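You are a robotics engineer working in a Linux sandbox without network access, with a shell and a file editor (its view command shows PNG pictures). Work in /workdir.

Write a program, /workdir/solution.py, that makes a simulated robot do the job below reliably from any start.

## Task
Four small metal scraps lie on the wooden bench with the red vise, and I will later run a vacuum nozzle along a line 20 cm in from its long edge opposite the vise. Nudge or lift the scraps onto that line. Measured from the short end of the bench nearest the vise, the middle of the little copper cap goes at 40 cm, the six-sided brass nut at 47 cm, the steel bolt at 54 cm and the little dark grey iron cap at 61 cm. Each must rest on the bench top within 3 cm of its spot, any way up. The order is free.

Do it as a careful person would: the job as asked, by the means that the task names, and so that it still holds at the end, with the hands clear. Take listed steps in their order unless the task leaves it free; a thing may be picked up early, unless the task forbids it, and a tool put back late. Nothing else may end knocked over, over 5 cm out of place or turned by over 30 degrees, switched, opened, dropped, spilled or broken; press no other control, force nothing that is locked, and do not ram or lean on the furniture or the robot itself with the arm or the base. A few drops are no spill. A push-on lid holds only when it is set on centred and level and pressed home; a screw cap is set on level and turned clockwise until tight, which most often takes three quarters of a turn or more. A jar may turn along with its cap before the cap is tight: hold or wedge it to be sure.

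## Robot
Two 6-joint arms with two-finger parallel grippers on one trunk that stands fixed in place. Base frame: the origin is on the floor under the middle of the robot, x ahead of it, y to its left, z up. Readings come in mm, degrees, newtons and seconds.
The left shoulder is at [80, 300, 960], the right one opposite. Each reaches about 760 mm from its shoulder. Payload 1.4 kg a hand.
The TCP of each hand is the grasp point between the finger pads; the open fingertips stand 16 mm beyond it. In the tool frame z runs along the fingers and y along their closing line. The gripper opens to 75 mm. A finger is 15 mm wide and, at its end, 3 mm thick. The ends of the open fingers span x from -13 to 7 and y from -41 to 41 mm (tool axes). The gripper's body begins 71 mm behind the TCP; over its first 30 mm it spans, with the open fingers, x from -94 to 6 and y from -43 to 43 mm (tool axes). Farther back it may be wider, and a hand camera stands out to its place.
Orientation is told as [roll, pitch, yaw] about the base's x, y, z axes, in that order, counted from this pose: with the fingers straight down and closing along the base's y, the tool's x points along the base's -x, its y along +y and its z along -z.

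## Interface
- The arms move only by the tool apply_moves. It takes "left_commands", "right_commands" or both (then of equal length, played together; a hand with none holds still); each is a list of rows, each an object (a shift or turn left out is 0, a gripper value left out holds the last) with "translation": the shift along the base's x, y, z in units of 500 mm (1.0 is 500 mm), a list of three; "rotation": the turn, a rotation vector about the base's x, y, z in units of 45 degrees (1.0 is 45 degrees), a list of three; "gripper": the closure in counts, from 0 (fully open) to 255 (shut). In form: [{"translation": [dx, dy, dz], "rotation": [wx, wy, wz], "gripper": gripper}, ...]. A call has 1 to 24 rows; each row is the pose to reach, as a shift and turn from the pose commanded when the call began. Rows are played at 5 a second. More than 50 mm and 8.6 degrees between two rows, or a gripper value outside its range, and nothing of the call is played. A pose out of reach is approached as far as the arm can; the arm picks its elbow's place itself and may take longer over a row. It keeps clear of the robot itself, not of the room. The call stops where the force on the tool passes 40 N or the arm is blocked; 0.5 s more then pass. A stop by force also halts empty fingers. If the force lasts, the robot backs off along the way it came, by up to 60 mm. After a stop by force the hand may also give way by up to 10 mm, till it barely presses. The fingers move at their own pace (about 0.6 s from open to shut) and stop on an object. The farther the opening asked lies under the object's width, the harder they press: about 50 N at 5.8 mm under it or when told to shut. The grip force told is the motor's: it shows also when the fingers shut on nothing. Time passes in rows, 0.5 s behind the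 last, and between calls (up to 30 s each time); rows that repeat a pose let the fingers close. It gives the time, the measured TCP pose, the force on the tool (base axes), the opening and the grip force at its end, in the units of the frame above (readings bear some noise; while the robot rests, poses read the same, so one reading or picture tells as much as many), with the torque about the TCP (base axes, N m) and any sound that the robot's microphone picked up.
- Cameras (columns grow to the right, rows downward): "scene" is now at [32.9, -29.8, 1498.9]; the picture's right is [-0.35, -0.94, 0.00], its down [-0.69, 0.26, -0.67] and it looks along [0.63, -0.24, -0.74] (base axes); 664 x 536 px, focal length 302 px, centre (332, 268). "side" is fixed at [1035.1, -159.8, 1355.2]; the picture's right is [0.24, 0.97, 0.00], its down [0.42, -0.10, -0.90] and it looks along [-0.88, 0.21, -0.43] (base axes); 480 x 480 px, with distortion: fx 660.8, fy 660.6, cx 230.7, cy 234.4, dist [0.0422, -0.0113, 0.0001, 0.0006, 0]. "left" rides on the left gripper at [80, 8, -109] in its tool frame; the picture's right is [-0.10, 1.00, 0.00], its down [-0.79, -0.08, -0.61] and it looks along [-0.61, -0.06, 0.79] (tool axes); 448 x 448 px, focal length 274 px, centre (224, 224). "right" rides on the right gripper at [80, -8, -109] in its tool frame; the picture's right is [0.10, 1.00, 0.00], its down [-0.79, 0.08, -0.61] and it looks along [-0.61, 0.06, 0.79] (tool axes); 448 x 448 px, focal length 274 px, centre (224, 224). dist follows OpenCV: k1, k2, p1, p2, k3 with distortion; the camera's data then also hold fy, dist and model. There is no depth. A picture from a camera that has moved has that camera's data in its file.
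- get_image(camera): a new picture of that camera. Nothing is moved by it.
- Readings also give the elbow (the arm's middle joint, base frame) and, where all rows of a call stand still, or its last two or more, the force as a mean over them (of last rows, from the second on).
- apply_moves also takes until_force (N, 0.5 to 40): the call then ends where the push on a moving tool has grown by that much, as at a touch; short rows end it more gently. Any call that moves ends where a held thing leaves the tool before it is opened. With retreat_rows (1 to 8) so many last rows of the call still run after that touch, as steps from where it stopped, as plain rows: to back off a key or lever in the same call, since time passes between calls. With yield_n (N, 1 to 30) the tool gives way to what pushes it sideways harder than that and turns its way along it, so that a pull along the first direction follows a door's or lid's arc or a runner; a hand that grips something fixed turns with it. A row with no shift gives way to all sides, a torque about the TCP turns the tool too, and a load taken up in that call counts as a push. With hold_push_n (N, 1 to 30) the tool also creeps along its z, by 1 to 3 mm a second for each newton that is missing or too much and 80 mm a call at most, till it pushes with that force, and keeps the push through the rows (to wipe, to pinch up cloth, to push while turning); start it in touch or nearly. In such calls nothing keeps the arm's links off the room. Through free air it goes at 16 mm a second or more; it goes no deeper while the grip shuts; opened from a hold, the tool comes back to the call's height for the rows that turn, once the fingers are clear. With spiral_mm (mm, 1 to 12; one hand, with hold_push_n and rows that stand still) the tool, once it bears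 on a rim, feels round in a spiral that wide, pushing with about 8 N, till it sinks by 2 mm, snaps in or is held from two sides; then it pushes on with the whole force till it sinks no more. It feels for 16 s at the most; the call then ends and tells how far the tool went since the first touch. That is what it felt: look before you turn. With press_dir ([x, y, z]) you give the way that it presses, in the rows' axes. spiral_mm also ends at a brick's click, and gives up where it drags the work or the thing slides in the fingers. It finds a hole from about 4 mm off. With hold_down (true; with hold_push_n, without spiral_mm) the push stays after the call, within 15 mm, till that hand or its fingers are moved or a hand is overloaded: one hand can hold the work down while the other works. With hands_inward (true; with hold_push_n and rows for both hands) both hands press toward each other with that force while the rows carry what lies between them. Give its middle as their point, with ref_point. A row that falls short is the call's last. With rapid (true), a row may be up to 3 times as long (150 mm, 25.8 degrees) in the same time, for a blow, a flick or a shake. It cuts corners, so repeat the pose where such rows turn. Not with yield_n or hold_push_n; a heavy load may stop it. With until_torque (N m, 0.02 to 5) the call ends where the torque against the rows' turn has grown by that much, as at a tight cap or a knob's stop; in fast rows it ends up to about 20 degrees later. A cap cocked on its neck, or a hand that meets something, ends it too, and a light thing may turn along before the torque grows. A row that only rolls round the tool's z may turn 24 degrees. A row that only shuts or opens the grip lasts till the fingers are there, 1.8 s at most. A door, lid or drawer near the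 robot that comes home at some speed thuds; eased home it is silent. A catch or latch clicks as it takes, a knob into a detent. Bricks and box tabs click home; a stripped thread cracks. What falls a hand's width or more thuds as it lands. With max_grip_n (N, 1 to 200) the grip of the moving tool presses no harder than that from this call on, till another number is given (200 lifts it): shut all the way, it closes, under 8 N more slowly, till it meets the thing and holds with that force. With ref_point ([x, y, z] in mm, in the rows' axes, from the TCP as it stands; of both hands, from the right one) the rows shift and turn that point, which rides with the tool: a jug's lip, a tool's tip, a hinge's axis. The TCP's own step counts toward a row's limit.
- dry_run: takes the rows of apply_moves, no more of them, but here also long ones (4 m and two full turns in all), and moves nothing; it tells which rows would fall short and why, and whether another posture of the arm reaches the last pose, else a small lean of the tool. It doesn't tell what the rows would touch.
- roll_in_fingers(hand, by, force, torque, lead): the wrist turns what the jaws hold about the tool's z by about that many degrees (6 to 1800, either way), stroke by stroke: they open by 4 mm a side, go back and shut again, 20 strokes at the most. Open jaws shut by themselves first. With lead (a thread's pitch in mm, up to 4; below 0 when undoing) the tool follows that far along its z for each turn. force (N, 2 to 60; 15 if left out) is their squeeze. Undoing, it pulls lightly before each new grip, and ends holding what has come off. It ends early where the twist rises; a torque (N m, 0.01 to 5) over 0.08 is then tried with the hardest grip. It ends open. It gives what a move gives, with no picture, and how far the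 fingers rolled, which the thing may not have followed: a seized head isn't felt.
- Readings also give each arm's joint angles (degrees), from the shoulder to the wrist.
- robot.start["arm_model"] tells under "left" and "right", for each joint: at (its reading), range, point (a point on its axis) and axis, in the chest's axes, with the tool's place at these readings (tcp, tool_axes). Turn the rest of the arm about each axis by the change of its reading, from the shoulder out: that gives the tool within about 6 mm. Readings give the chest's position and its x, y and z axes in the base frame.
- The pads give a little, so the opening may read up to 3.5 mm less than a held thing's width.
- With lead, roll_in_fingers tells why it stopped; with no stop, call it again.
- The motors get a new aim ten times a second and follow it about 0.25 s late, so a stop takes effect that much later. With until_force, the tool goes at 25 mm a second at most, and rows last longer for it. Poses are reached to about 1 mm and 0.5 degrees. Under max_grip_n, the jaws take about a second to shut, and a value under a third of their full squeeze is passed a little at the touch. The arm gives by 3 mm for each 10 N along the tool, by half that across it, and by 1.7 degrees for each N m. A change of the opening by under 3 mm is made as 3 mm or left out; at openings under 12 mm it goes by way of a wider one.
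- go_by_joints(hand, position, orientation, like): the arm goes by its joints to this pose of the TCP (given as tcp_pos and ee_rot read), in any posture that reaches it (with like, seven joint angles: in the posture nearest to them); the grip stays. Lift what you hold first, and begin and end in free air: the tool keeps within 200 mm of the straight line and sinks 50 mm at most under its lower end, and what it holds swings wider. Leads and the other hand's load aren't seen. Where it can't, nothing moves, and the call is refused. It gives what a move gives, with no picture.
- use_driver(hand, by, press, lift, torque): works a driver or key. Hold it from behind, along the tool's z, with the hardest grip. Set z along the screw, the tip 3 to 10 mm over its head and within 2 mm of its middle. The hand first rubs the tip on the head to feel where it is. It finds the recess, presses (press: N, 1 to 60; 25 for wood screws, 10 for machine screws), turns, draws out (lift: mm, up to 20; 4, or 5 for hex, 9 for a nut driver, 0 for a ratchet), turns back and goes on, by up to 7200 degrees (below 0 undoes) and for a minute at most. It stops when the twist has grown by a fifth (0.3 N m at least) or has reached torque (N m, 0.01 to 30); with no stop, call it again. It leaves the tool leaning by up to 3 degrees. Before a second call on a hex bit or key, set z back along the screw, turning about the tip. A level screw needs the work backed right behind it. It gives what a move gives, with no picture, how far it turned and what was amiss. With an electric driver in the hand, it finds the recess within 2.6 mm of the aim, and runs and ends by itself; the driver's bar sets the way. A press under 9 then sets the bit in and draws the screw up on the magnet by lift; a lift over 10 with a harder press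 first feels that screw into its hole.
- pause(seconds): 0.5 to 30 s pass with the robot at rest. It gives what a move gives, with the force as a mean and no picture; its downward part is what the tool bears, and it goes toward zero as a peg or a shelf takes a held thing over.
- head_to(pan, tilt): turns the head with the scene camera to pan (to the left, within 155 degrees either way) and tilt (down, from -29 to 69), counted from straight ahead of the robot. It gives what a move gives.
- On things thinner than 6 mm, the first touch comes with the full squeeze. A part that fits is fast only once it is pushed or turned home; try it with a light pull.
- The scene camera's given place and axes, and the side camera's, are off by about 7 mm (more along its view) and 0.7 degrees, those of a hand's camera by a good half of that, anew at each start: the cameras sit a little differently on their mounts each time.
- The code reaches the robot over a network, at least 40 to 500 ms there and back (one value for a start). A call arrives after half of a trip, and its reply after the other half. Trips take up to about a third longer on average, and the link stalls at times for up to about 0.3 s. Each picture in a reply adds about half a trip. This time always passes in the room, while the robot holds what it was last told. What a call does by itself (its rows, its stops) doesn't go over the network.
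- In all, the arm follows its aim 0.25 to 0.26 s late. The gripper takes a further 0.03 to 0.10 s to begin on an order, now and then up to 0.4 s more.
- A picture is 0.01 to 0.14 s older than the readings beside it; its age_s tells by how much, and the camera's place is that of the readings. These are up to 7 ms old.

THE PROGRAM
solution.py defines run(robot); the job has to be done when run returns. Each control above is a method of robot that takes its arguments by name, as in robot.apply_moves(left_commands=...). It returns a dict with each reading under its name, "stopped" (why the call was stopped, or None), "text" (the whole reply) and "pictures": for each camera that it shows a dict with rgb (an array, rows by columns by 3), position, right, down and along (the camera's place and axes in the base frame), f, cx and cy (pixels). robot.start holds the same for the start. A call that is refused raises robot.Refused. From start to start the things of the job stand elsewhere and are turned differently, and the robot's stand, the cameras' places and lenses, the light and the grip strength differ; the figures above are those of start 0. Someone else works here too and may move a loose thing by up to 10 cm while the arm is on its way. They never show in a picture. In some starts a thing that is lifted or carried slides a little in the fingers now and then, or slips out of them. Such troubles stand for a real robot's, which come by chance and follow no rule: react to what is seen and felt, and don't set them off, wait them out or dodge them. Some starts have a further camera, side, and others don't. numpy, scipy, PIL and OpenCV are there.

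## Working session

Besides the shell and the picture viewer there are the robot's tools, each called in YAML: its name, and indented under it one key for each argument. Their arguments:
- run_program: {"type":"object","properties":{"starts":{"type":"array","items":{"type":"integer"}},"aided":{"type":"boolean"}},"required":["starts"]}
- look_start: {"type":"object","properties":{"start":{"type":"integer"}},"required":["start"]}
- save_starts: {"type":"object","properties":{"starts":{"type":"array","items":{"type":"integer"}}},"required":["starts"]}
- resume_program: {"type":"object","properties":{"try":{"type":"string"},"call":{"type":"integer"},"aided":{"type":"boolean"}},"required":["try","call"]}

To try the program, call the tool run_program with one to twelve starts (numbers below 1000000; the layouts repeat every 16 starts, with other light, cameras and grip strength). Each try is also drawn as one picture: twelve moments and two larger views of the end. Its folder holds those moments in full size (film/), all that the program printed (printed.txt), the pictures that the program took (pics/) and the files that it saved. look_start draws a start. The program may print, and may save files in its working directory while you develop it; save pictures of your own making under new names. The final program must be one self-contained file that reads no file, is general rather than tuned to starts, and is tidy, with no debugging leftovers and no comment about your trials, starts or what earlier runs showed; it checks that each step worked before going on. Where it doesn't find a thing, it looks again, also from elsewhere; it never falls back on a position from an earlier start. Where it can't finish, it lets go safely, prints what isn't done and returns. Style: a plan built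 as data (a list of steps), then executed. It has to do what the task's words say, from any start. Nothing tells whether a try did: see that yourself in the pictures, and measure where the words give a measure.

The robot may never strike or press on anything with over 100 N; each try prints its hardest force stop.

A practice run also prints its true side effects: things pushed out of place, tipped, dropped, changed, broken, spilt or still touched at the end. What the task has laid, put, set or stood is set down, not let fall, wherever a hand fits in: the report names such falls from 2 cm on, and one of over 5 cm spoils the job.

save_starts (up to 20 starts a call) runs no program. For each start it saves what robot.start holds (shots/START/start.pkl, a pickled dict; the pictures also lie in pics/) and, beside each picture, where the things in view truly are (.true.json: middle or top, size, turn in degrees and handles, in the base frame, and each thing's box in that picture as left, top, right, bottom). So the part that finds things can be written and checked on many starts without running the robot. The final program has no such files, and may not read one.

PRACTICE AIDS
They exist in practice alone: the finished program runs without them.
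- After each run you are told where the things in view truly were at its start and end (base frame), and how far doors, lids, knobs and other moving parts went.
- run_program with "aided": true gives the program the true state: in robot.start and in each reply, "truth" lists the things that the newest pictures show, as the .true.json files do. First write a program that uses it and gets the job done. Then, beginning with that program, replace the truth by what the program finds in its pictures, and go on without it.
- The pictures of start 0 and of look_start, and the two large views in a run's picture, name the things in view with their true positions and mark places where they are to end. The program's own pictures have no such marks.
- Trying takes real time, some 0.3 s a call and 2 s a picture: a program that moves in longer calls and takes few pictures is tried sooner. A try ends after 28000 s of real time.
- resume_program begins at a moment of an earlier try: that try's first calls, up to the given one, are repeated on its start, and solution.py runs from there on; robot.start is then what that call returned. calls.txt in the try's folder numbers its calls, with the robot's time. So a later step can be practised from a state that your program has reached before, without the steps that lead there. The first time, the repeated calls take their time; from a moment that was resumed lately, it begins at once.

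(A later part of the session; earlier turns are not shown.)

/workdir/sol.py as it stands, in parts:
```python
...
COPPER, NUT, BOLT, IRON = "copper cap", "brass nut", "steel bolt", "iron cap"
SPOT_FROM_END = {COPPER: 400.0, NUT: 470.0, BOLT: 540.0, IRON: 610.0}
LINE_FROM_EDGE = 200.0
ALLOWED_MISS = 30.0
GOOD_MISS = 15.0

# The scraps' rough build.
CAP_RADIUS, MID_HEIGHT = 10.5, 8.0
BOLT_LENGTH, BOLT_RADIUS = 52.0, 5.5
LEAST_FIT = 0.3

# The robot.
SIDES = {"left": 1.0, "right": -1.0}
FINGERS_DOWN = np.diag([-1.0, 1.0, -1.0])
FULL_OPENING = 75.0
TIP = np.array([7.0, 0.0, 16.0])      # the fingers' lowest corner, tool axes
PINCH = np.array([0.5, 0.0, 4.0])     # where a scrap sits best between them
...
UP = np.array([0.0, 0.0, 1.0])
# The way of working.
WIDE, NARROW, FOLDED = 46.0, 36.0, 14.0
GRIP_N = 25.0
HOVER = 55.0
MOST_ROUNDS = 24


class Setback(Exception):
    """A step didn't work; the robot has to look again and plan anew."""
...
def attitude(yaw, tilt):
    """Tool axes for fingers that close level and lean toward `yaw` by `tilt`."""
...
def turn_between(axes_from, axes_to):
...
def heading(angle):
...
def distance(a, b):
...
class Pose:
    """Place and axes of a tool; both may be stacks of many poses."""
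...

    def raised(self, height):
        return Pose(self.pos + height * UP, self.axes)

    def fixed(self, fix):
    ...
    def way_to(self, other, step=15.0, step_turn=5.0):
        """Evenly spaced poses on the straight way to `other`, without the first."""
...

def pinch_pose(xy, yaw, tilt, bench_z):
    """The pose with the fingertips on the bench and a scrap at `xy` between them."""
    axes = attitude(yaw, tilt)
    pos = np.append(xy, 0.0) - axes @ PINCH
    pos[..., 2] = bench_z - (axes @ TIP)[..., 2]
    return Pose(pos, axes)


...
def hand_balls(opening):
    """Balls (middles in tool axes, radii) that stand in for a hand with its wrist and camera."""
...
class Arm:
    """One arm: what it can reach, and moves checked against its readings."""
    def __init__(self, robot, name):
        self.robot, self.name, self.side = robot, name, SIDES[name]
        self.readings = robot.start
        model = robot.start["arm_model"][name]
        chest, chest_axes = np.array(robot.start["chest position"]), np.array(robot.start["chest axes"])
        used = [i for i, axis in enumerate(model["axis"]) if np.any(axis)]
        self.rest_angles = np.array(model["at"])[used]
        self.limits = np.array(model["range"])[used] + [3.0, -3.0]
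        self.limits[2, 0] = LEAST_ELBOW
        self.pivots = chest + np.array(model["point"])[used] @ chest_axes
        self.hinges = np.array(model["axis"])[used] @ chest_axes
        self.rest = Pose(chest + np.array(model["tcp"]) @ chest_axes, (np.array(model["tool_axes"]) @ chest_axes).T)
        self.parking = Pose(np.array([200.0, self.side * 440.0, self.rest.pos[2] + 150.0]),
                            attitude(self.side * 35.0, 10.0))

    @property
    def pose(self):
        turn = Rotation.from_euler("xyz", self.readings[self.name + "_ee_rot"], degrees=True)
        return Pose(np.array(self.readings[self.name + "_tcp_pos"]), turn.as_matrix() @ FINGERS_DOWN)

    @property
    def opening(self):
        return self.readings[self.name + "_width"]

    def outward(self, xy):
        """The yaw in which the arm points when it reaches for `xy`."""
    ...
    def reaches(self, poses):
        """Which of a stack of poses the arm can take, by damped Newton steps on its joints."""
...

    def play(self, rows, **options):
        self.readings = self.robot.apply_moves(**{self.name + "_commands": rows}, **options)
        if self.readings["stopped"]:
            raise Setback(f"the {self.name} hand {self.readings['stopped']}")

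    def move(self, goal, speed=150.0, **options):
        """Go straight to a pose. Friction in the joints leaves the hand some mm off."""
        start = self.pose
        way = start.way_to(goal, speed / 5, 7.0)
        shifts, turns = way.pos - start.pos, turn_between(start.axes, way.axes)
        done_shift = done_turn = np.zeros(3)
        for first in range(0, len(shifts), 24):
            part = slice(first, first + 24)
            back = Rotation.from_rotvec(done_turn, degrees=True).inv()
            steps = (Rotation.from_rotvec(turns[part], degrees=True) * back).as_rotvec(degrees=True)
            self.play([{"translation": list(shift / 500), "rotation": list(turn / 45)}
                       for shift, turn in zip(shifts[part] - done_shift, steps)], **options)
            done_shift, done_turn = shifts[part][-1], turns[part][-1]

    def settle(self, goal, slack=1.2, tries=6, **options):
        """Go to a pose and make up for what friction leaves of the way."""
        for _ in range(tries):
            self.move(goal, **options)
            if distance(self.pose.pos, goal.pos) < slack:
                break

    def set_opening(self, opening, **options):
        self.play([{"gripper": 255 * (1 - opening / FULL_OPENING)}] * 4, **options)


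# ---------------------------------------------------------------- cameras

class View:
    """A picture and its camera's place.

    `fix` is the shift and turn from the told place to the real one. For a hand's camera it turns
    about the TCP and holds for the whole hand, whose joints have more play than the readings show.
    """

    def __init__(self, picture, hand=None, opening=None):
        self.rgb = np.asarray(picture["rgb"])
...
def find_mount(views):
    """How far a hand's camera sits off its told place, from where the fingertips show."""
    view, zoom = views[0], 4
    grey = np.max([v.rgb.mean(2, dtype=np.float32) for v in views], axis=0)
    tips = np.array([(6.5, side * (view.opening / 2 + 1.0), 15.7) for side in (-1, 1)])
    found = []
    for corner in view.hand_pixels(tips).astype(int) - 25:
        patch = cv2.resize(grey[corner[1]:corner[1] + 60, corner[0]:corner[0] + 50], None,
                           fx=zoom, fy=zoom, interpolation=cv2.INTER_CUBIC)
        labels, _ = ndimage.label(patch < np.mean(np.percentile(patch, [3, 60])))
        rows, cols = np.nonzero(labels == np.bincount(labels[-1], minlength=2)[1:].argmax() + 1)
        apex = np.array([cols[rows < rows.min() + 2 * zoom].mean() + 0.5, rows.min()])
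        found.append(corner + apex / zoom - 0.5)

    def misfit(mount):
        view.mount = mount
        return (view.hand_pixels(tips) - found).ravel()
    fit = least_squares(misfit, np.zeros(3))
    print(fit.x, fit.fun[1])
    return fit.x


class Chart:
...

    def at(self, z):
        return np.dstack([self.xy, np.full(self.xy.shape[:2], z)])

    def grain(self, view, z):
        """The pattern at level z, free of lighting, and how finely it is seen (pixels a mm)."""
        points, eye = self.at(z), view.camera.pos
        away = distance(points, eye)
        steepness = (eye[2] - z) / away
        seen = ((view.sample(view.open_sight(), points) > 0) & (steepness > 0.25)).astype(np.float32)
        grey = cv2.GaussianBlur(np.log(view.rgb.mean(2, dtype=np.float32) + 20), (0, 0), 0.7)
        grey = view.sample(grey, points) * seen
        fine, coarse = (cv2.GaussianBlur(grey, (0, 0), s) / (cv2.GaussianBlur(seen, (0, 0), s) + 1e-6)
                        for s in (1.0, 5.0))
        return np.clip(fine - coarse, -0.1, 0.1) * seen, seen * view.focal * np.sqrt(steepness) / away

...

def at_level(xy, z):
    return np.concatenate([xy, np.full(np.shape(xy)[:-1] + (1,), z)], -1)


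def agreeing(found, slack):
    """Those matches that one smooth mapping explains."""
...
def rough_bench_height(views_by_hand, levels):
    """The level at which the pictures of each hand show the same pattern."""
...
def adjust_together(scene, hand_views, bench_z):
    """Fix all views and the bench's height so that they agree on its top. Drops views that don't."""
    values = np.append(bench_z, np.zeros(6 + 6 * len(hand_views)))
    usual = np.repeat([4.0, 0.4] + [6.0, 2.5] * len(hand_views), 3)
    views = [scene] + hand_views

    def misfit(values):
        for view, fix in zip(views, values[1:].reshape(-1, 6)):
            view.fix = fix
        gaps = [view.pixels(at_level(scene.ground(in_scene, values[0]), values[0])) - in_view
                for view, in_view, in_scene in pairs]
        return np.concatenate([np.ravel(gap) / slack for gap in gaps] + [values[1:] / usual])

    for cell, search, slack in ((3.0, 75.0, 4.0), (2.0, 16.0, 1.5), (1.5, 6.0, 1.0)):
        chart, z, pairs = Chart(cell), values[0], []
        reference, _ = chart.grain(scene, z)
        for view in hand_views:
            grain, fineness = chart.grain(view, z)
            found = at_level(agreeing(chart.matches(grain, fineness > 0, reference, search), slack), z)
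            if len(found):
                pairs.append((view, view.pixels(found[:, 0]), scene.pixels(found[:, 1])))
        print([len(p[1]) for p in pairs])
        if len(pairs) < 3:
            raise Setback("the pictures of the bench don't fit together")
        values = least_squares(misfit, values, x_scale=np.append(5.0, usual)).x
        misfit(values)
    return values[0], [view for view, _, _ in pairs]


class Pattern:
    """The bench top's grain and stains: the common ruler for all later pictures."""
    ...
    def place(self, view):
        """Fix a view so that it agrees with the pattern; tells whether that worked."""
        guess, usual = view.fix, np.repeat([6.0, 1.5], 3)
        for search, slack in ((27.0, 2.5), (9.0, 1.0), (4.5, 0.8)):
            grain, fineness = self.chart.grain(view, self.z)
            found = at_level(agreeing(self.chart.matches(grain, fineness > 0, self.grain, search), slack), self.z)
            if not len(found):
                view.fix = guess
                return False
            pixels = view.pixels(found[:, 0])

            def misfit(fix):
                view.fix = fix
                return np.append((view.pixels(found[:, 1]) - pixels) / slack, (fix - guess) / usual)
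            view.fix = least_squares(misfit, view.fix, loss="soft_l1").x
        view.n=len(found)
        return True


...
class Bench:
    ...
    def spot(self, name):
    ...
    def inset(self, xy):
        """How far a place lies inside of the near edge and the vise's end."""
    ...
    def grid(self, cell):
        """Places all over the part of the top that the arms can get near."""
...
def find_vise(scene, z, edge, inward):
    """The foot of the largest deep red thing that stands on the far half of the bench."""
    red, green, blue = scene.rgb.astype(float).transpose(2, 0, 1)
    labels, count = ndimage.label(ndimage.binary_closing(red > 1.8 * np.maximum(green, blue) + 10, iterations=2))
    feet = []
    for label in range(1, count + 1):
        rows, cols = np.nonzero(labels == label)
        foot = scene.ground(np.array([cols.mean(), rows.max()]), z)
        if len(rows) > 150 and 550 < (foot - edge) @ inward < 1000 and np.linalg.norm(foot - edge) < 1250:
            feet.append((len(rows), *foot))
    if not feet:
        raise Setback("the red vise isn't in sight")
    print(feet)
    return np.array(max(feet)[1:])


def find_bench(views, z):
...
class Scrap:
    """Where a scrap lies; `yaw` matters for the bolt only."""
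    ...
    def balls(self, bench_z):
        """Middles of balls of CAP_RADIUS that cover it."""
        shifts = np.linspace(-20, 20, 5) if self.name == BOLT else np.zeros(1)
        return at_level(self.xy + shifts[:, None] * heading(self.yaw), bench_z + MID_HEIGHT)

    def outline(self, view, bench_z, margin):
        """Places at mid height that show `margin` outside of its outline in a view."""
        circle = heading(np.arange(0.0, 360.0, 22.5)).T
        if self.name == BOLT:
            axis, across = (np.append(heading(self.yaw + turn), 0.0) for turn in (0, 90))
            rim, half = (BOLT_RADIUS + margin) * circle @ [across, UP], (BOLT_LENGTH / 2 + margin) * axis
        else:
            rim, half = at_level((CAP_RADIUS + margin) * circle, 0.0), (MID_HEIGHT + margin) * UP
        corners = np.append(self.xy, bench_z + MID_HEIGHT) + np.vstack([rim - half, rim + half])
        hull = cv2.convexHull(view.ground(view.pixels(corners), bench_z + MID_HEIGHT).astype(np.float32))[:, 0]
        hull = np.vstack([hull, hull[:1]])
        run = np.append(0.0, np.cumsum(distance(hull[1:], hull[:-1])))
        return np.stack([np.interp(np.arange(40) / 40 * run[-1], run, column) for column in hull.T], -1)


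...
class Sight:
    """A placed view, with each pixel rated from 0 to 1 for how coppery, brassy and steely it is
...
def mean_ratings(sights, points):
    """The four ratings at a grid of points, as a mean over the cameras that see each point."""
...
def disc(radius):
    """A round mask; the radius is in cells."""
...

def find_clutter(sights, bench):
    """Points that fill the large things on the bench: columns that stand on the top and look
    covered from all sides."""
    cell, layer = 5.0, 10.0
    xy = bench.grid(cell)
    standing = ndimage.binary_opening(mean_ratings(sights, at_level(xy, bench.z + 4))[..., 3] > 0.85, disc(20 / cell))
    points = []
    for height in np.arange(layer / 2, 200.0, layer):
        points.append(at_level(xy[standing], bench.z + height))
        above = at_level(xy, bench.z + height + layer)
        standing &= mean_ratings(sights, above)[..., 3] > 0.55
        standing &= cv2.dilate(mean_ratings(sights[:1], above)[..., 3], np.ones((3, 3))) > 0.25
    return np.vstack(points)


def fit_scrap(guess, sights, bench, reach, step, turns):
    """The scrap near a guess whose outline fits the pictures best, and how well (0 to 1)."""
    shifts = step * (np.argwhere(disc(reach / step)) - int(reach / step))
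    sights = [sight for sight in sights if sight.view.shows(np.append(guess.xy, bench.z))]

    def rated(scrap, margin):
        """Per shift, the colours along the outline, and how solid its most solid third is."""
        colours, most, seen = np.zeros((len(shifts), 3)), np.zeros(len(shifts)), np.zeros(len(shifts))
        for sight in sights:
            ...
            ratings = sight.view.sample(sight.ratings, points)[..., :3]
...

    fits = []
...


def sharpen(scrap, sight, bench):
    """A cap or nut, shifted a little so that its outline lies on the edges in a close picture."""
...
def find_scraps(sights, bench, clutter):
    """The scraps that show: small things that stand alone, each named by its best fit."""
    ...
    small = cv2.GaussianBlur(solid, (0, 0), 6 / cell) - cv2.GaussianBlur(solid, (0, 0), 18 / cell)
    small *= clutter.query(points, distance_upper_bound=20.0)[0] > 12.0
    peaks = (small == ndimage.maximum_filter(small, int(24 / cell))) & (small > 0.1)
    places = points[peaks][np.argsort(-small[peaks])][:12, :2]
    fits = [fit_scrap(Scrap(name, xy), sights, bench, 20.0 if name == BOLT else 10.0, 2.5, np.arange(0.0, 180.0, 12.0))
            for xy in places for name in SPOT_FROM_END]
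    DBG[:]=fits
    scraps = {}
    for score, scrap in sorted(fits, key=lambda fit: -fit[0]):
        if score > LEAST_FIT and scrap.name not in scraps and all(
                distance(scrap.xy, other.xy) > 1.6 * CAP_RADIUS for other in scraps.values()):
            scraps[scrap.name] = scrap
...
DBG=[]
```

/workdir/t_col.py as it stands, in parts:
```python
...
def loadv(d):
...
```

View /workdir/z.png

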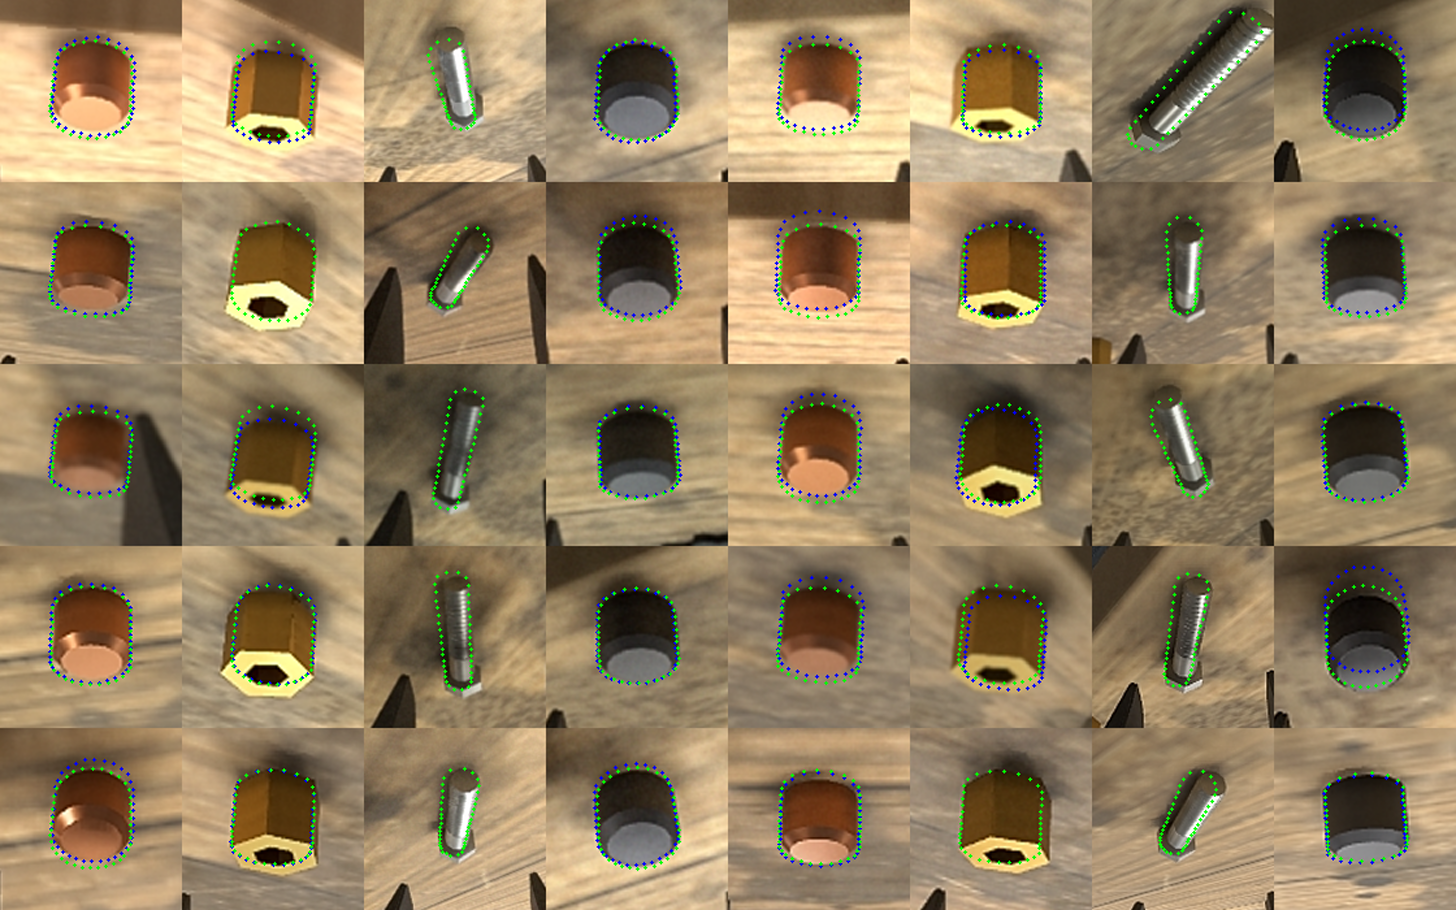

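```bash
cd /workdir && python - <<'E'
s=open('core_motion.py').read()
s=s.replace('''ALLOWED_MISS = 30.0
GOOD_MISS = 15.0

# The scraps' rough build.
CAP_RADIUS, MID_HEIGHT = 10.5, 8.0
BOLT_LENGTH, BOLT_RADIUS = 52.0, 5.5
LEAST_FIT = 0.3
''','''ALLOWED_MISS = 30.0

# The scraps as cylinders (radius, length): the bolt lies, the others stand.
BUILD = {COPPER: (10.0, 15.0), NUT: (11.4, 18.0), BOLT: (5.5, 52.0), IRON: (10.5, 16.0)}
SCRAP_RADIUS, MID_HEIGHT = 11.0, 8.0
''')
s=s.replace('''WIDE, NARROW, FOLDED = 46.0, 36.0, 14.0
GRIP_N = 25.0
HOVER = 55.0
MOST_ROUNDS = 24
''','''GOOD_MISS = 16.0                      # a scrap nearer to its spot is left in peace
LEAST_FIT = 0.25                      # of a scrap's outline to the pictures
OPENINGS = (46.0, 34.0)
TILTS = np.arange(15.0, 51.0, 5.0)
GRIP_N, TOUCH_N = 15.0, 15.0
HOVER, LOW_HOVER, CARRY_HEIGHT = 55.0, 26.0, 18.0
AMPLE_ROOM = 20.0
IMPOSSIBLE = 1000.0                   # the cost of what is out of reach or would bump into something
LOOKOUTS = [                          # x, y, height over the rest pose, yaw, tilt; for the left hand
    (290, 470, 210, -10, 35), (330, 170, 235, -20, 35), (400, 50, 190, -55, 38), (370, 120, 180, 20, 38)]
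HEAD_AIMS = [(-5, 48), (-15, 44), (8, 52)]
MOST_ROUNDS = 16
''')
s=s.replace('''    def raised(self, height):
        return Pose(self.pos + height * UP, self.axes)
''','''    def __getitem__(self, index):
        return Pose(self.pos[index], self.axes[index])

    def raised(self, height):
        return Pose(self.pos + height * UP, self.axes)

    def backed(self, height, farther=0.0):
        """Drawn up by `height`, halfway between straight up and along the fingers, then `farther` back."""
        slope = self.axes[..., 2] - UP
        ahead = np.cross(self.axes[..., 1], UP)
        return Pose(self.pos + height * slope / slope[..., 2:] - farther * ahead, self.axes)
''')
s=s.replace('''def pinch_pose(''','''def joined(stacks):
    return Pose(np.concatenate([poses.pos for poses in stacks]), np.concatenate([poses.axes for poses in stacks]))


def at_level(xy, z):
    return np.concatenate([xy, np.full(np.shape(xy)[:-1] + (1,), z)], -1)


def pinch_pose(''').replace("pos = np.append(xy, 0.0) - axes @ PINCH","pos = at_level(xy, 0.0) - axes @ PINCH")
a=s.index('        self.parking = '); b=s.index('    @property\n    def opening')
s=s[:a]+'''        self.parking, self.lobby = self.station(200, 440, 150, 35, 10), self.station(280, 200, 170, 0, 15)
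        self.mount, self.fix = np.zeros(3), np.zeros(6)

    def station(self, x, y, height, yaw, tilt):
        """A pose given for the left hand, mirrored for the right one."""
        return Pose(np.array([x, self.side * y, self.rest.pos[2] + height]), attitude(self.side * yaw, tilt))

    @property
    def told_pose(self):
        turn = Rotation.from_euler("xyz", self.readings[self.name + "_ee_rot"], degrees=True)
        return Pose(np.array(self.readings[self.name + "_tcp_pos"]), turn.as_matrix() @ FINGERS_DOWN)

    @property
    def pose(self):
        """The told pose, shifted by what the hand's last picture of the bench showed."""
        return Pose(self.told_pose.pos + self.fix[:3], self.told_pose.axes)

'''+s[b:]
a=s.index('    def play(')
s=s[:a]+'''    def play(self, rows, **options):
        """Tells whether the rows ran through; only a touch that was asked for may stop them."""
        self.readings = self.robot.apply_moves(**{self.name + "_commands": rows}, **options)
        if self.readings["stopped"] and "until_force" not in options:
            raise Setback(f"the {self.name} hand was stopped: {self.readings['stopped']}")
        return not self.readings["stopped"]

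    def move(self, goal, speed=150.0, **options):
        """Go straight to a pose. Friction in the joints leaves the hand some mm off."""
        while True:
            start = self.pose
            way = start.way_to(goal, speed / 5, 7.0)[:24]
            rows = [{"translation": list(shift / 500), "rotation": list(turn / 45)}
                    for shift, turn in zip(way.pos - start.pos, turn_between(start.axes, way.axes))]
            if not self.play(rows, **options):
                return False
            if distance(self.pose.pos, way.pos[-1]) > 30.0:
                raise Setback(f"the {self.name} hand fell short of its way")
            if len(rows) < 24:
                return True

    def settle(self, goal, slack):
        """Go to a pose and make up for what friction leaves of the way."""
        for _ in range(4):
            self.move(goal, speed=80.0)
            if distance(self.pose.pos, goal.pos) < slack:
                break

    def lower(self, goal):
        """Feel down to a pose on the bench; tells how far above it the hand came to rest."""
        self.settle(goal.backed(9.0), slack=3.0)
        pushed = 0.0
        for _ in range(10):
            before = self.pose.pos[2]
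            gap = before - goal.pos[2]
            if gap < 0.3 or pushed > 20.0 or not self.move(goal, speed=25.0, until_force=TOUCH_N):
                break
            pushed += gap - (before - self.pose.pos[2])
        return self.pose.pos[2] - goal.pos[2]

    def set_opening(self, opening):
        self.play([{"gripper": 255 * (1 - opening / FULL_OPENING)}] * 4, max_grip_n=GRIP_N)

    @property
    def holds(self):
        return 4.0 < self.opening < 30.0 and self.readings[self.name + "_grip_force"] > 3.0
'''
open('core_motion.py','w').write(s)

s=open('core_view.py').read()
s=s.replace('''def at_level(xy, z):
    return np.concatenate([xy, np.full(np.shape(xy)[:-1] + (1,), z)], -1)


''','')
s=s.replace('''    def at(self, z):
        return np.dstack([self.xy, np.full(self.xy.shape[:2], z)])

''','').replace('self.at(z)','at_level(self.xy, z)')
s=s.replace("    print(fit.x, fit.fun[1])\n    return fit.x","    return fit.x if np.linalg.norm(fit.x) < 15.0 and np.abs(fit.fun).max() < 3.0 else np.zeros(3)")
s=s.replace("        print([len(p[1]) for p in pairs])\n","").replace("        view.n=len(found)\n","")
open('core_view.py','w').write(s)
s=open('core_bench.py').read()
s=s.replace("    print(feet)\n","")
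import re
s=re.sub(r"    print\('end'.*\n","",s)
open('core_bench.py','w').write(s)

s=open('core_see.py').read()
s=s.replace('balls of CAP_RADIUS','balls of SCRAP_RADIUS').replace('1.6 * CAP_RADIUS','1.5 * SCRAP_RADIUS')
a=s.index('        circle = heading('); b=s.index('        hull = cv2.convexHull(view.ground')
s=s[:a]+'''        radius, length = BUILD[self.name]
        ahead, across = (np.append(heading(self.yaw + turn), 0.0) for turn in (0, 90))
        axis, other, height = (ahead, UP, 7.0) if self.name == BOLT else (UP, ahead, length / 2)
        rim = (radius + margin) * heading(np.arange(0.0, 360.0, 22.5)).T @ [across, other]
        half = (length / 2 + margin) * axis
        corners = np.append(self.xy, bench_z + height) + np.vstack([rim - half, rim + half])
'''+s[b:]
a=s.index('def find_clutter'); b=s.index('def fit_scrap')
s=s[:a]+'''class Clutter:
    """The large things on the bench, as columns that stand on the top and look covered from all sides."""

    def __init__(self, sights, bench):
        cell, layer = 5.0, 10.0
        xy = bench.grid(cell)
        standing = ndimage.binary_opening(mean_ratings(sights, at_level(xy, bench.z + 4))[..., 3] > 0.85, disc(20 / cell))
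        layers = []
        for height in np.arange(layer / 2, 170.0, layer):
            layers.append(standing)
            above = at_level(xy, bench.z + height + layer)
            standing = (standing & (mean_ratings(sights, above)[..., 3] > 0.55)
                        & (cv2.dilate(mean_ratings(sights[:1], above)[..., 3], np.ones((3, 3))) > 0.25))
        points = np.array([at_level(xy, bench.z + layer * (index + 0.5)) for index in range(len(layers))])
        self.everything = cKDTree(points[np.array(layers)])
        self.tall = cKDTree(points[:, layers[int(100 / layer)]].reshape(-1, 3))

    def room(self, points, radii):
        """The free space around balls. Tall things get a wide berth, as thin handles don't show."""
        near, tall = (tree.query(points, distance_upper_bound=120.0)[0] for tree in (self.everything, self.tall))
        return np.minimum(near - radii - 3.0, 0.3 * (tall - radii))


'''+s[b:]
s=s.replace("clutter.query(points, distance_upper_bound=20.0)[0] > 12.0","clutter.everything.query(points, distance_upper_bound=20.0)[0] > 12.0").replace("[:12, :2]","[:16, :2]")
s=s.replace("    DBG[:]=fits\n","").replace("DBG=[]\n","")
open('core_see.py','w').write(s)
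E
cat > core_plan.py <<'E'


# ---------------------------------------------------------------- planning

@dataclass
class Stance:
    """How a hand stands at a place on the bench, and what speaks against that."""
    cost: float
    arm: Arm
    xy: np.ndarray
    yaw: float
    tilt: float
    opening: float

    def pose(self, bench):
        return pinch_pose(self.xy, self.yaw, self.tilt, bench.z)


@dataclass
class Transfer:
    """One scrap's way from where it lies to another place."""
    cost: float
    before: Scrap
    after: Scrap
    pick: Stance
    way: list
    place: Stance


class Planner:
    """Turns a picture of the bench into a list of steps."""

    def __init__(self, arms, bench, clutter, failed_picks):
        self.arms, self.bench, self.clutter, self.failed_picks = arms, bench, clutter, failed_picks

    def crowding(self, poses, balls, scraps):
        """For each pose, the cost of how near the balls that ride on the hand come to anything."""
        points, radii = poses.carry(balls[0]), balls[1]
        room = self.clutter.room(points, radii)
        for scrap in scraps:
            gaps = distance(points[..., None, :], scrap.balls(self.bench.z)).min(-1)
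            room = np.minimum(room, gaps - radii - SCRAP_RADIUS)
        room = np.minimum(room.min(-1), AMPLE_ROOM)
        return ((AMPLE_ROOM - room) / 6) ** 2 + IMPOSSIBLE * (room < 0)

    def best_way(self, arm, start, goal, vias, balls, scraps):
        """The cost and the waypoints of the best way: straight, or by one of the given poses."""
        options = [[goal]] + [[via, goal] for via in vias]
        ways = [joined([a.way_to(b) for a, b in zip([start] + option, option)]) for option in options]
        poses = joined(ways)
        costs = self.crowding(poses, balls, scraps) + IMPOSSIBLE * ~arm.reaches(poses)
        costs = np.split(costs, np.cumsum([len(way.pos) for way in ways])[:-1])
        return min(((cost.max() + 0.05 * cost.sum() + 0.1 * len(cost), option) for cost, option in zip(costs, options)),
                   key=lambda rated: rated[0])

    def travel(self, arm, start, goal, scraps):
        """Waypoints for an empty hand between its lobby and a pose just over the bench."""
        low = min(start, goal, key=lambda pose: pose.pos[2])
        vias = [low.backed(height, farther) for height in (10.0, 50.0) for farther in (50.0, 120.0)]
        return self.best_way(arm, start, goal, vias, hand_balls(OPENINGS[0]), scraps)

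    def stances(self, arm, places, others):
        """All ways in which a hand can come down at one of the places, each given with a cost of its own."""
        choices = [(cost, *xy, arm.outward(xy) + turn, tilt)
                   for cost, xy in places for turn in np.arange(-60.0, 61.0, 15.0) for tilt in TILTS]
        costs, x, y, yaw, tilt = np.array(choices).T
        xy = np.stack([x, y], -1)
        poses = pinch_pose(xy, yaw, tilt, self.bench.z)
        possible = arm.reaches(poses) & arm.reaches(poses.backed(HOVER))
        costs, xy, yaw, tilt, poses = (values[possible] for values in (costs, xy, yaw, tilt, poses))
        if not possible.any():
            return []
        costs += 0.05 * np.abs(tilt - 25.0) + 0.02 * np.abs(yaw - arm.outward(xy))
        for spare in (8.0, 16.0, 28.0):
            beyond = Pose(poses.pos + at_level(spare * heading(arm.outward(xy)).T, spare), poses.axes)
            costs += 2.0 * ~arm.reaches(beyond)
        found = []
        for rank, opening in enumerate(OPENINGS):
            crowding = np.max([self.crowding(poses.backed(height), hand_balls(opening), others)
                               for height in (0.0, LOW_HOVER, HOVER)], axis=0)
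            found += [Stance(cost, arm, *stand, opening)
                      for cost, *stand in zip(costs + crowding + 2.0 * rank, xy, yaw, tilt) if cost < IMPOSSIBLE]
        return found

    def picks(self, arm, scrap, others):
        """Stances to take a scrap: a bolt across its shank, and rather not as it has failed before."""
        found = self.stances(arm, [(0.0, scrap.xy)], others)
        for pick in found:
            if scrap.name == BOLT:
                askew = abs((pick.yaw - scrap.yaw + 90) % 180 - 90)
                pick.cost += (askew / 12) ** 2 + IMPOSSIBLE * (askew > 45)
            pick.cost += 2.0 * sum(failed.arm is arm and distance(failed.xy, pick.xy) < 15
                                   and abs(failed.yaw - pick.yaw) + 2 * abs(failed.tilt - pick.tilt) < 14
                                   for failed in self.failed_picks)
        return found

    def carry(self, scrap, pick, place, others):
        """The transfer between two stances, low over the bench and around the other things."""
        start, goal = pick.pose(self.bench), place.pose(self.bench)
        load = (Scrap(scrap.name, scrap.xy, pick.yaw).balls(self.bench.z) - start.pos) @ start.axes
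        middles, radii = hand_balls(2 * BUILD[scrap.name][0])
        balls = np.vstack([middles, load]), np.append(radii, [BUILD[scrap.name][0]] * len(load))
        detours = [(pick.xy + share * (place.xy - pick.xy) + length * heading(angle),
                    pick.yaw + share * (place.yaw - pick.yaw))
                   for share in (0.2, 0.8) for length in (40.0, 85.0) for angle in range(0, 360, 60)]
        vias = [pinch_pose(xy, yaw, pick.tilt, self.bench.z) for xy, yaw in detours if self.bench.inset(xy) > 50.0]
        cost, way = self.best_way(pick.arm, start, goal, vias, balls, others)
        return Transfer(pick.cost + cost + place.cost, scrap, Scrap(scrap.name, place.xy, place.yaw), pick, way, place)

    def transfer(self, name, places, scraps):
        """The best transfer of a scrap to one of the places, or None. The hand keeps its tilt, so
        that the scrap comes down as it stood."""
        scrap, others = scraps[name], [other for other in scraps.values() if other.name != name]
        places = [(cost, xy) for cost, xy in places if all(
            distance(other.balls(0.0)[:, :2], xy).min() > 3 * SCRAP_RADIUS for other in others)]
        pairs = []
        for arm in self.arms if places else []:
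            ends = self.picks(arm, scrap, others), self.stances(arm, places, others)
            for tilt in TILTS:
                pair = [min((s for s in end if s.tilt == tilt), key=by_cost, default=None) for end in ends]
                if all(pair):
                    pairs.append(pair)
        for pick, place in sorted(pairs, key=lambda pair: pair[0].cost + pair[1].cost)[:4]:
            transfer = self.carry(scrap, pick, place, others)
            if transfer.cost < IMPOSSIBLE:
                return transfer
        return None

    def astray(self, scraps):
        return [name for name, scrap in scraps.items() if distance(scrap.xy, self.bench.spot(name)) > GOOD_MISS]

    def homeward(self, scraps):
        """The easiest transfer of a scrap to its spot, or a little short of it; or None."""
        transfers = [self.transfer(name, [(0.4 * short, self.bench.spot(name) - short * self.bench.inward)
                                          for short in (0.0, 10.0)], scraps) for name in self.astray(scraps)]
        return min(filter(None, transfers), key=by_cost, default=None)

    def next_transfers(self, scraps):
        """A transfer to a spot, after one that sets a scrap aside where scraps block each other's
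        spots or one has to change hands."""
        direct = self.homeward(scraps)
        if direct:
            return [direct]
        aside = [(0.0, self.bench.spot(name) - 110.0 * self.bench.inward) for name in SPOT_FROM_END]
        for name in self.astray(scraps):
            first = self.transfer(name, aside, scraps)
            second = first and self.homeward({**scraps, name: first.after})
            if second:
                return [first, second]
        return []

    def plan(self, scraps):
        """The steps, each a name and its arguments, for as much of the job as can be done."""
        steps = []
        while transfers := self.next_transfers(scraps):
            for transfer in transfers:
                arm, scraps = transfer.pick.arm, {**scraps, transfer.after.name: transfer.after}
                steps += [("approach", transfer.pick),
                          ("take", transfer.before, transfer.pick),
                          ("carry", arm, transfer.way),
                          ("set_down", transfer.place),
                          ("withdraw", arm),
                          ("check", scraps)]
        return steps


def by_cost(choice):
    return choice.cost
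E
cat > core_work.py <<'E'


# ---------------------------------------------------------------- working

class Worker:
    """Looks at the bench and carries out the steps of a plan. A step that fails raises Setback."""

    def __init__(self, robot):
        self.robot = robot
        self.arms = [Arm(robot, name) for name in SIDES]
        self.bench = self.pattern = self.planner = None
        self.scraps, self.failed_picks = {}, []
        self.pick = None         # the stance of the hand that is down at the bench, if one is
        self.fresh = False       # whether nothing has moved since the last look around
        self.surveys = 0

    # Looking.

    def hand_view(self, arm):
        view = View(self.robot.get_image(camera=arm.name)["pictures"][arm.name], arm.told_pose, arm.opening)
        view.mount, view.fix = arm.mount, arm.fix
        return view

    def tour(self, lookouts, head_aim):
        """A picture from the head, and pictures of each hand from its lookouts."""
        self.robot.head_to(pan=head_aim[0], tilt=head_aim[1])
        scene = View(self.robot.get_image(camera="scene")["pictures"]["scene"])
        by_hand = []
        for arm in self.arms:
            arm.set_opening(FULL_OPENING)
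            by_hand.append([])
            for lookout in lookouts:
                arm.move(arm.station(*lookout))
                by_hand[-1].append(self.hand_view(arm))
            arm.move(arm.lobby)
            arm.move(arm.parking)
        return scene, by_hand

    def survey(self):
        """Look from all lookouts, and measure the cameras, the bench and what stands on it."""
        self.surveys += 1
        for arm in self.arms:
            arm.fix = np.zeros(6)
        scene, by_hand = self.tour(LOOKOUTS, HEAD_AIMS[(self.surveys - 1) % len(HEAD_AIMS)])
        for arm, views in zip(self.arms, by_hand):
            arm.mount = find_mount(views)
            for view in views:
                view.mount = arm.mount
        rest_z = self.arms[0].rest.pos[2]
        rough_z = rough_bench_height(by_hand, rest_z + np.arange(-150.0, 120.0, 10.0))
        bench_z, hand_views = adjust_together(scene, sum(by_hand, []), rough_z)
        views = [scene] + hand_views
        self.bench, self.pattern, self.scene_fix = find_bench(views, bench_z), Pattern(views, bench_z), scene.fix
        self.lookout_fixes = [[view.fix for view in views] for views in by_hand]
        self.take_stock(views)

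    def glance(self):
        """Look again from the first lookouts."""
        scene, by_hand = self.tour(LOOKOUTS[:2], HEAD_AIMS[(self.surveys - 1) % len(HEAD_AIMS)])
        scene.fix = self.scene_fix
        for views, fixes in zip(by_hand, self.lookout_fixes):
            for view, fix in zip(views, fixes):
                view.fix = fix
        self.pattern.place(scene)
        self.take_stock([scene] + [view for view in sum(by_hand, []) if self.pattern.place(view)])

    def take_stock(self, views):
        sights = [Sight(view, self.bench) for view in views]
        clutter = Clutter(sights, self.bench)
        self.planner = Planner(self.arms, self.bench, clutter, self.failed_picks)
        self.scraps, self.fresh = find_scraps(sights, self.bench, clutter), True

    def look_around(self):
        """Find all scraps; where one is missing, look again from more and other places."""
        if self.pattern:
            self.glance()
        for _ in HEAD_AIMS:
            if self.fresh and len(self.scraps) == len(SPOT_FROM_END):
                break
            self.survey()

    def find_hand(self, arm):
        """Learn from a picture where the hand really is; gives the view, or None if it fits nowhere."""
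        view = self.hand_view(arm)
        if not self.pattern.place(view):
            return None
        arm.fix = view.fix
        return view

    def look_closely(self, arm, scrap):
        """Where exactly a scrap lies that is expected under the hand."""
        view = self.find_hand(arm)
        if view is None:
            raise Setback(f"the {arm.name} hand's picture doesn't fit the bench")
        sight = Sight(view, self.bench)
        fit, found = fit_scrap(scrap, [sight], self.bench, 15.0, 1.5, np.arange(-20.0, 21.0, 5.0))
        if fit < 1.6 * LEAST_FIT:
            raise Setback(f"the {scrap.name} is no longer where it was")
        return found if scrap.name == BOLT else sharpen(found, sight, self.bench)

    # The steps.

    def raise_hands(self):
        for arm in self.arms:
            arm.move(Pose(arm.pose.pos + 150 * UP, attitude(0, 10)))
            arm.move(arm.parking)

    def approach(self, pick):
        arm, self.fresh = pick.arm, False
        cost, way = self.planner.travel(arm, arm.lobby, pick.pose(self.bench).backed(HOVER), self.scraps.values())
        self.failed_picks.append(pick)
        if cost >= IMPOSSIBLE:
            raise Setback(f"the {arm.name} hand has no clear way down")
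        arm.set_opening(pick.opening)
        self.pick = pick
        for pose in [arm.lobby] + way:
            arm.move(pose)

    def take(self, scrap, pick):
        arm = pick.arm
        scrap = self.look_closely(arm, scrap)
        for _ in range(3):
            arm.settle(pinch_pose(scrap.xy, pick.yaw, pick.tilt, self.bench.z).backed(LOW_HOVER), slack=5.0)
            earlier, scrap = scrap, self.look_closely(arm, scrap)
            if distance(earlier.xy, scrap.xy) < 6.0:
                break
        else:
            raise Setback(f"the {scrap.name} doesn't lie still")
        goal = pinch_pose(scrap.xy, pick.yaw, pick.tilt, self.bench.z)
        if arm.lower(goal) > 6.0 or distance(arm.pose.pos[:2], goal.pos[:2]) > 6.0:
            raise Setback(f"the fingers didn't get down around the {scrap.name}")
        arm.set_opening(0.0)
        if not arm.holds:
            raise Setback(f"the fingers missed the {scrap.name}")
        self.failed_picks.pop()

    def carry(self, arm, way):
        """Low over the bench, so that a scrap that slips has no way to fall."""
        start = arm.pose.backed(CARRY_HEIGHT)
        arm.settle(start, slack=6.0)
        for goal in way:
            goal = goal.backed(CARRY_HEIGHT)
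            for stop in start.way_to(goal, 70.0, 30.0):
                arm.move(stop, speed=80.0)
                if not arm.holds:
                    raise Setback("a scrap slipped out of the fingers")
                self.find_hand(arm)
            start = goal

    def set_down(self, place):
        arm = place.arm
        if arm.lower(place.pose(self.bench)) > 14.0:
            raise Setback("something is in the way where a scrap is to be set down")
        arm.set_opening(place.opening)
        if arm.opening < place.opening - 4.0:
            raise Setback("the fingers didn't open")

    def withdraw(self, arm):
        clear = arm.pose.backed(max(self.bench.z + HOVER - arm.pose.carry(TIP[None])[0, 2], 0.0))
        arm.move(clear, speed=80.0)
        for pose in self.planner.travel(arm, clear, arm.lobby, [])[1] + [arm.parking]:
            arm.move(pose)
        self.pick, arm.fix = None, np.zeros(6)

    def check(self, expected):
        self.look_around()
        for name, scrap in expected.items():
            found = self.scraps.get(name)
            if found is None or distance(found.xy, scrap.xy) > 8.0:
                raise Setback(f"the {name} doesn't lie where the plan has it")

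    def let_go(self):
        """Set down what a hand holds, and bring the hands back to their parking places."""
        if self.pick:
            arm = self.pick.arm
            if arm.holds:
                arm.lower(arm.pose.raised(self.bench.z - arm.pose.carry(TIP[None])[0, 2]))
            arm.set_opening(max(arm.opening, OPENINGS[-1]))
            self.withdraw(arm)
        for arm in self.arms:
            if distance(arm.pose.pos, arm.parking.pos) > 40.0:
                arm.move(arm.lobby)
                arm.move(arm.parking)

    def execute(self, steps):
        for name, *arguments in steps:
            getattr(self, name)(*arguments)

    def undone(self):
        """What is left of the job, in words."""
        if not self.fresh:
            return ["the bench couldn't be checked at the end"]
        misses = {name: distance(scrap.xy, self.bench.spot(name)) for name, scrap in self.scraps.items()}
        return [f"the {name} is {misses[name]:.0f} mm from its spot" if name in misses else f"the {name} wasn't found"
                for name in SPOT_FROM_END if misses.get(name, np.inf) > ALLOWED_MISS]


def run(robot):
    worker = Worker(robot)
    worker.execute([("raise_hands",)])
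    for _ in range(MOST_ROUNDS):
        try:
            worker.let_go()
            if not worker.fresh:
                worker.look_around()
            steps = worker.planner.plan(worker.scraps)
            if not steps:
                break
            worker.execute(steps)
        except (Setback, robot.Refused) as trouble:
            print(f"Setback: {trouble}.")
    undone = worker.undone()
    print("Not done: " + "; ".join(undone) + "." if undone else "All four scraps lie on their spots.")
E
cat > build.sh <<'E'
cat core_motion.py core_view.py core_bench.py core_see.py core_plan.py core_work.py > sol.py
if [ "$1" = dev ]; then cat sol.py dev_tail.py > solution.py; elif [ "$1" = final ]; then cp sol.py solution.py; fi
E
sh build.sh; cat > t_plan.py <<'E'
from t_col import *
class R: pass
for d in (sorted(glob.glob('runs/006_*'))+['runs/005_start1','runs/005_start10'])[int(sys.argv[1]):int(sys.argv[2])]:
    V,b=loadv(d); st=int(d.split('start')[1])%16; r=R(); r.start=pickle.load(open(f'shots/{st}/start.pkl','rb'))
    arms=[Arm(r,n) for n in SIDES]
    S=[Sight(v,b) for v in V if v.tag in('scene','survey')]; C=Clutter(S,b); sc=find_scraps(S,b,C); t=time.time()
    P=Planner(arms,b,C,[]); steps=P.plan(sc); print(d,round(time.time()-t,1),C.tall.n)
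    for i in range(0,len(steps),6):
        s,p=steps[i+1][1:]; q=steps[i+3][1]
        c,w=P.travel(p.arm,p.arm.lobby,p.pose(b).backed(HOVER),sc.values()); c2,w2=P.travel(p.arm,q.pose(b).backed(HOVER),p.arm.lobby,[])
        print('  ',s.name,p.arm.name,s.xy,'yaw %.0f tilt %.0f op %.0f c %.1f'%(p.yaw,p.tilt,p.opening,p.cost),'->',q.xy,q.xy-b.spot(s.name),'yaw %.0f op %.0f c %.1f'%(q.yaw,q.opening,q.cost),len(steps[i+2][2]),'travel %.1f %d %.1f %d'%(c,len(w),c2,len(w2)))
        sc=steps[i+5][1]
E
python t_plan.py 0 10
```

```text
runs/006_start0 6.4 4777
   iron cap left [472.  114.3] yaw -24 tilt 30 op 46 c 0.2 -> [554.  112.3] [0. 0.] yaw -21 op 46 c 0.2 1 travel 1.5 1 1.9 1
   copper cap right [ 367.  -188.7] yaw 35 tilt 30 op 46 c 0.6 -> [554.  -97.7] [0. 0.] yaw 22 op 46 c 0.2 2 travel 0.8 1 2.0 1
   brass nut right [ 372.5 -138.2] yaw 27 tilt 35 op 46 c 0.5 -> [554.  -27.7] [0. 0.] yaw 29 op 46 c 0.5 1 travel 0.9 1 2.2 1
   steel bolt left [399.5  50.3] yaw -51 tilt 35 op 46 c 1.3 -> [554.   42.3] [0. 0.] yaw -28 op 46 c 0.5 1 travel 1.3 1 2.1 1
runs/006_start110 5.5 4437
   iron cap left [416.4 164. ] yaw -21 tilt 40 op 46 c 0.8 -> [600.6 111. ] [0. 0.] yaw -19 op 46 c 0.8 1 travel 1.0 1 2.2 1
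   brass nut right [504.1 -78.5] yaw 27 tilt 45 op 46 c 1.0 -> [599.9 -29. ] [0. 0.] yaw 27 op 46 c 1.0 1 travel 1.7 1 2.4 1
   copper cap right [ 417.3 -238.5] yaw 10 tilt 40 op 46 c 0.8 -> [599.5 -99. ] [0. 0.] yaw 20 op 46 c 0.8 1 travel 1.0 1 2.2 1
   steel bolt left [453.   18.3] yaw -66 tilt 45 op 46 c 1.8 -> [600.2  41. ] [0. 0.] yaw -26 op 46 c 1.0 1 travel 1.7 1 2.3 1
runs/006_start127 3.7 5474
   copper cap right [584.4 -18.7] yaw 28 tilt 50 op 46 c 1.2 -> [649.7 -47.2] [0. 0.] yaw 23 op 46 c 3.2 1 travel 2.3 1 2.6 1
   steel bolt left [638.7 164. ] yaw -43 tilt 50 op 46 c 3.8 -> [650.7  92.8] [0. 0.] yaw -19 op 46 c 1.2 1 travel 2.4 1 2.5 1
   iron cap left [498.1 303.9] yaw 1 tilt 45 op 46 c 1.0 -> [651.1 162.8] [0. 0.] yaw -13 op 46 c 1.0 1 travel 1.6 1 2.4 1
   brass nut left [486.8  40. ] yaw -31 tilt 50 op 46 c 1.2 -> [650.2  22.8] [0. 0.] yaw -25 op 46 c 5.2 1 travel 1.7 1 2.7 1
runs/006_start19 7.6 3383
   brass nut right [478.  -48.3] yaw 31 tilt 35 op 46 c 0.5 -> [552.  -28.3] [0. 0.] yaw 29 op 46 c 0.5 1 travel 1.7 1 2.1 1
   iron cap left [394.  209.7] yaw -15 tilt 30 op 46 c 0.2 -> [552.  111.7] [0. 0.] yaw -21 op 46 c 0.2 1 travel 0.9 1 1.9 1
   copper cap right [ 362.  -180.3] yaw 22 tilt 30 op 46 c 0.2 -> [552.  -98.3] [0. 0.] yaw 22 op 46 c 0.2 1 travel 0.8 1 2.0 1
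   steel bolt left [477.   67.7] yaw -59 tilt 35 op 46 c 1.1 -> [552.   41.7] [0. 0.] yaw -28 op 46 c 0.5 1 travel 1.6 1 2.1 1
runs/006_start37 7.2 6120
   iron cap left [504.  265.2] yaw -4 tilt 40 op 46 c 0.8 -> [600.  113.2] [0. 0.] yaw -19 op 46 c 0.9 1 travel 1.6 1 2.2 1
   brass nut left [432.5 -38.8] yaw -42 tilt 50 op 46 c 1.2 -> [600.  -26.8] [0. 0.] yaw -31 op 46 c 1.2 2 travel 1.8 1 2.5 1
   copper cap right [452.  -80.8] yaw 29 tilt 40 op 46 c 0.8 -> [600.  -96.8] [0. 0.] yaw 21 op 46 c 0.8 1 travel 1.4 1 2.2 1
   steel bolt left [457.  165.7] yaw -64 tilt 45 op 46 c 2.0 -> [600.   43.2] [0. 0.] yaw -25 op 46 c 1.0 1 travel 1.4 1 2.3 1
runs/006_start55 4.9 5338
   copper cap right [ 389.  -143.3] yaw 25 tilt 25 op 46 c 0.0 -> [ 555.  -146.2] [0. 0.] yaw 17 op 46 c 0.0 1 travel 1.0 1 1.9 1
   brass nut right [524.5  -0.4] yaw 33 tilt 35 op 46 c 0.5 -> [554.5 -76.2] [0. 0.] yaw 24 op 46 c 0.5 1 travel 2.1 1 2.0 1
   iron cap left [593.1 130.1] yaw -18 tilt 35 op 46 c 0.6 -> [553.6  63.8] [0. 0.] yaw -26 op 46 c 0.5 1 travel 2.1 1 2.0 1
   steel bolt left [426.9  19. ] yaw -52 tilt 40 op 46 c 1.4 -> [554.   -6.2] [0. 0.] yaw -32 op 46 c 0.8 1 travel 1.6 1 2.3 1
runs/006_start75 6.9 4913
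   copper cap right [ 493.  -228.3] yaw 9 tilt 25 op 46 c 0.1 -> [ 554.  -153.8] [0. 0.] yaw 16 op 46 c 0.0 1 travel 1.5 1 1.9 1
   brass nut right [392.  -85.8] yaw 33 tilt 30 op 46 c 0.2 -> [554.  -83.8] [0. 0.] yaw 24 op 46 c 0.2 1 travel 1.2 1 2.0 1
   iron cap left [374.  168.2] yaw -23 tilt 35 op 46 c 0.5 -> [554.   56.2] [0. 0.] yaw -26 op 46 c 0.5 1 travel 0.8 1 2.1 1
   steel bolt left [409.   80.7] yaw -62 tilt 40 op 46 c 1.4 -> [554.  -13.8] [0. 0.] yaw -32 op 46 c 0.8 1 travel 1.4 1 2.3 1
runs/006_start93 6.4 5117
   iron cap left [389.7 264. ] yaw -6 tilt 25 op 46 c 0.0 -> [552.9 163.1] [0. 0.] yaw -16 op 46 c 0.0 1 travel 1.0 1 1.9 1
   copper cap right [421.9   8.2] yaw 40 tilt 35 op 46 c 0.5 -> [554.3 -46.9] [0. 0.] yaw 27 op 46 c 0.5 1 travel 1.7 1 2.1 1
   brass nut left [379.4  81.9] yaw -34 tilt 35 op 46 c 0.5 -> [553.8  23.1] [0. 0.] yaw -29 op 46 c 0.5 1 travel 1.1 1 2.2 1
   steel bolt left [377.8 182.9] yaw -65 tilt 30 op 46 c 1.3 -> [553.4  93.1] [0. 0.] yaw -23 op 46 c 0.2 1 travel 1.4 1 2.0 1
runs/005_start1 4.8 3417
   copper cap right [ 553.4 -228.7] yaw 8 tilt 40 op 46 c 1.0 -> [ 611.6 -147.5] [0. 0.] yaw 15 op 46 c 0.8 1 travel 1.8 1 2.2 1
   brass nut right [ 514.7 -118.6] yaw 22 tilt 45 op 46 c 1.0 -> [610.8 -77.5] [0. 0.] yaw 22 op 46 c 1.0 1 travel 1.7 1 2.3 1
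   steel bolt left [626.   63.7] yaw -38 tilt 50 op 46 c 7.9 -> [610.1  -7.5] [0. 0.] yaw -29 op 46 c 1.2 1 travel 2.4 1 2.5 1
   iron cap left [530.1 185.7] yaw -14 tilt 45 op 46 c 1.0 -> [609.4  62.5] [0. 0.] yaw -23 op 46 c 1.0 1 travel 1.7 1 2.3 1
runs/005_start10 2.9 3094
   copper cap right [ 623.  -108.6] yaw 19 tilt 50 op 46 c 1.2 -> [660.  -46.6] [0. 0.] yaw 23 op 46 c 3.2 1 travel 2.3 1 2.7 1
   brass nut left [582.5  37.4] yaw -27 tilt 50 op 46 c 1.2 -> [660.   23.4] [0. 0.] yaw -25 op 46 c 5.2 1 travel 2.3 1 2.7 1
   steel bolt left [671.  182.4] yaw -41 tilt 50 op 46 c 6.4 -> [660.   93.4] [0. 0.] yaw -19 op 46 c 1.2 1 travel 2.6 1 2.6 1
   iron cap left [692.5 257.4] yaw -4 tilt 50 op 34 c 4.9 -> [660.  163.4] [0. 0.] yaw -13 op 46 c 1.2 1 travel 2.7 1 2.5 1
```

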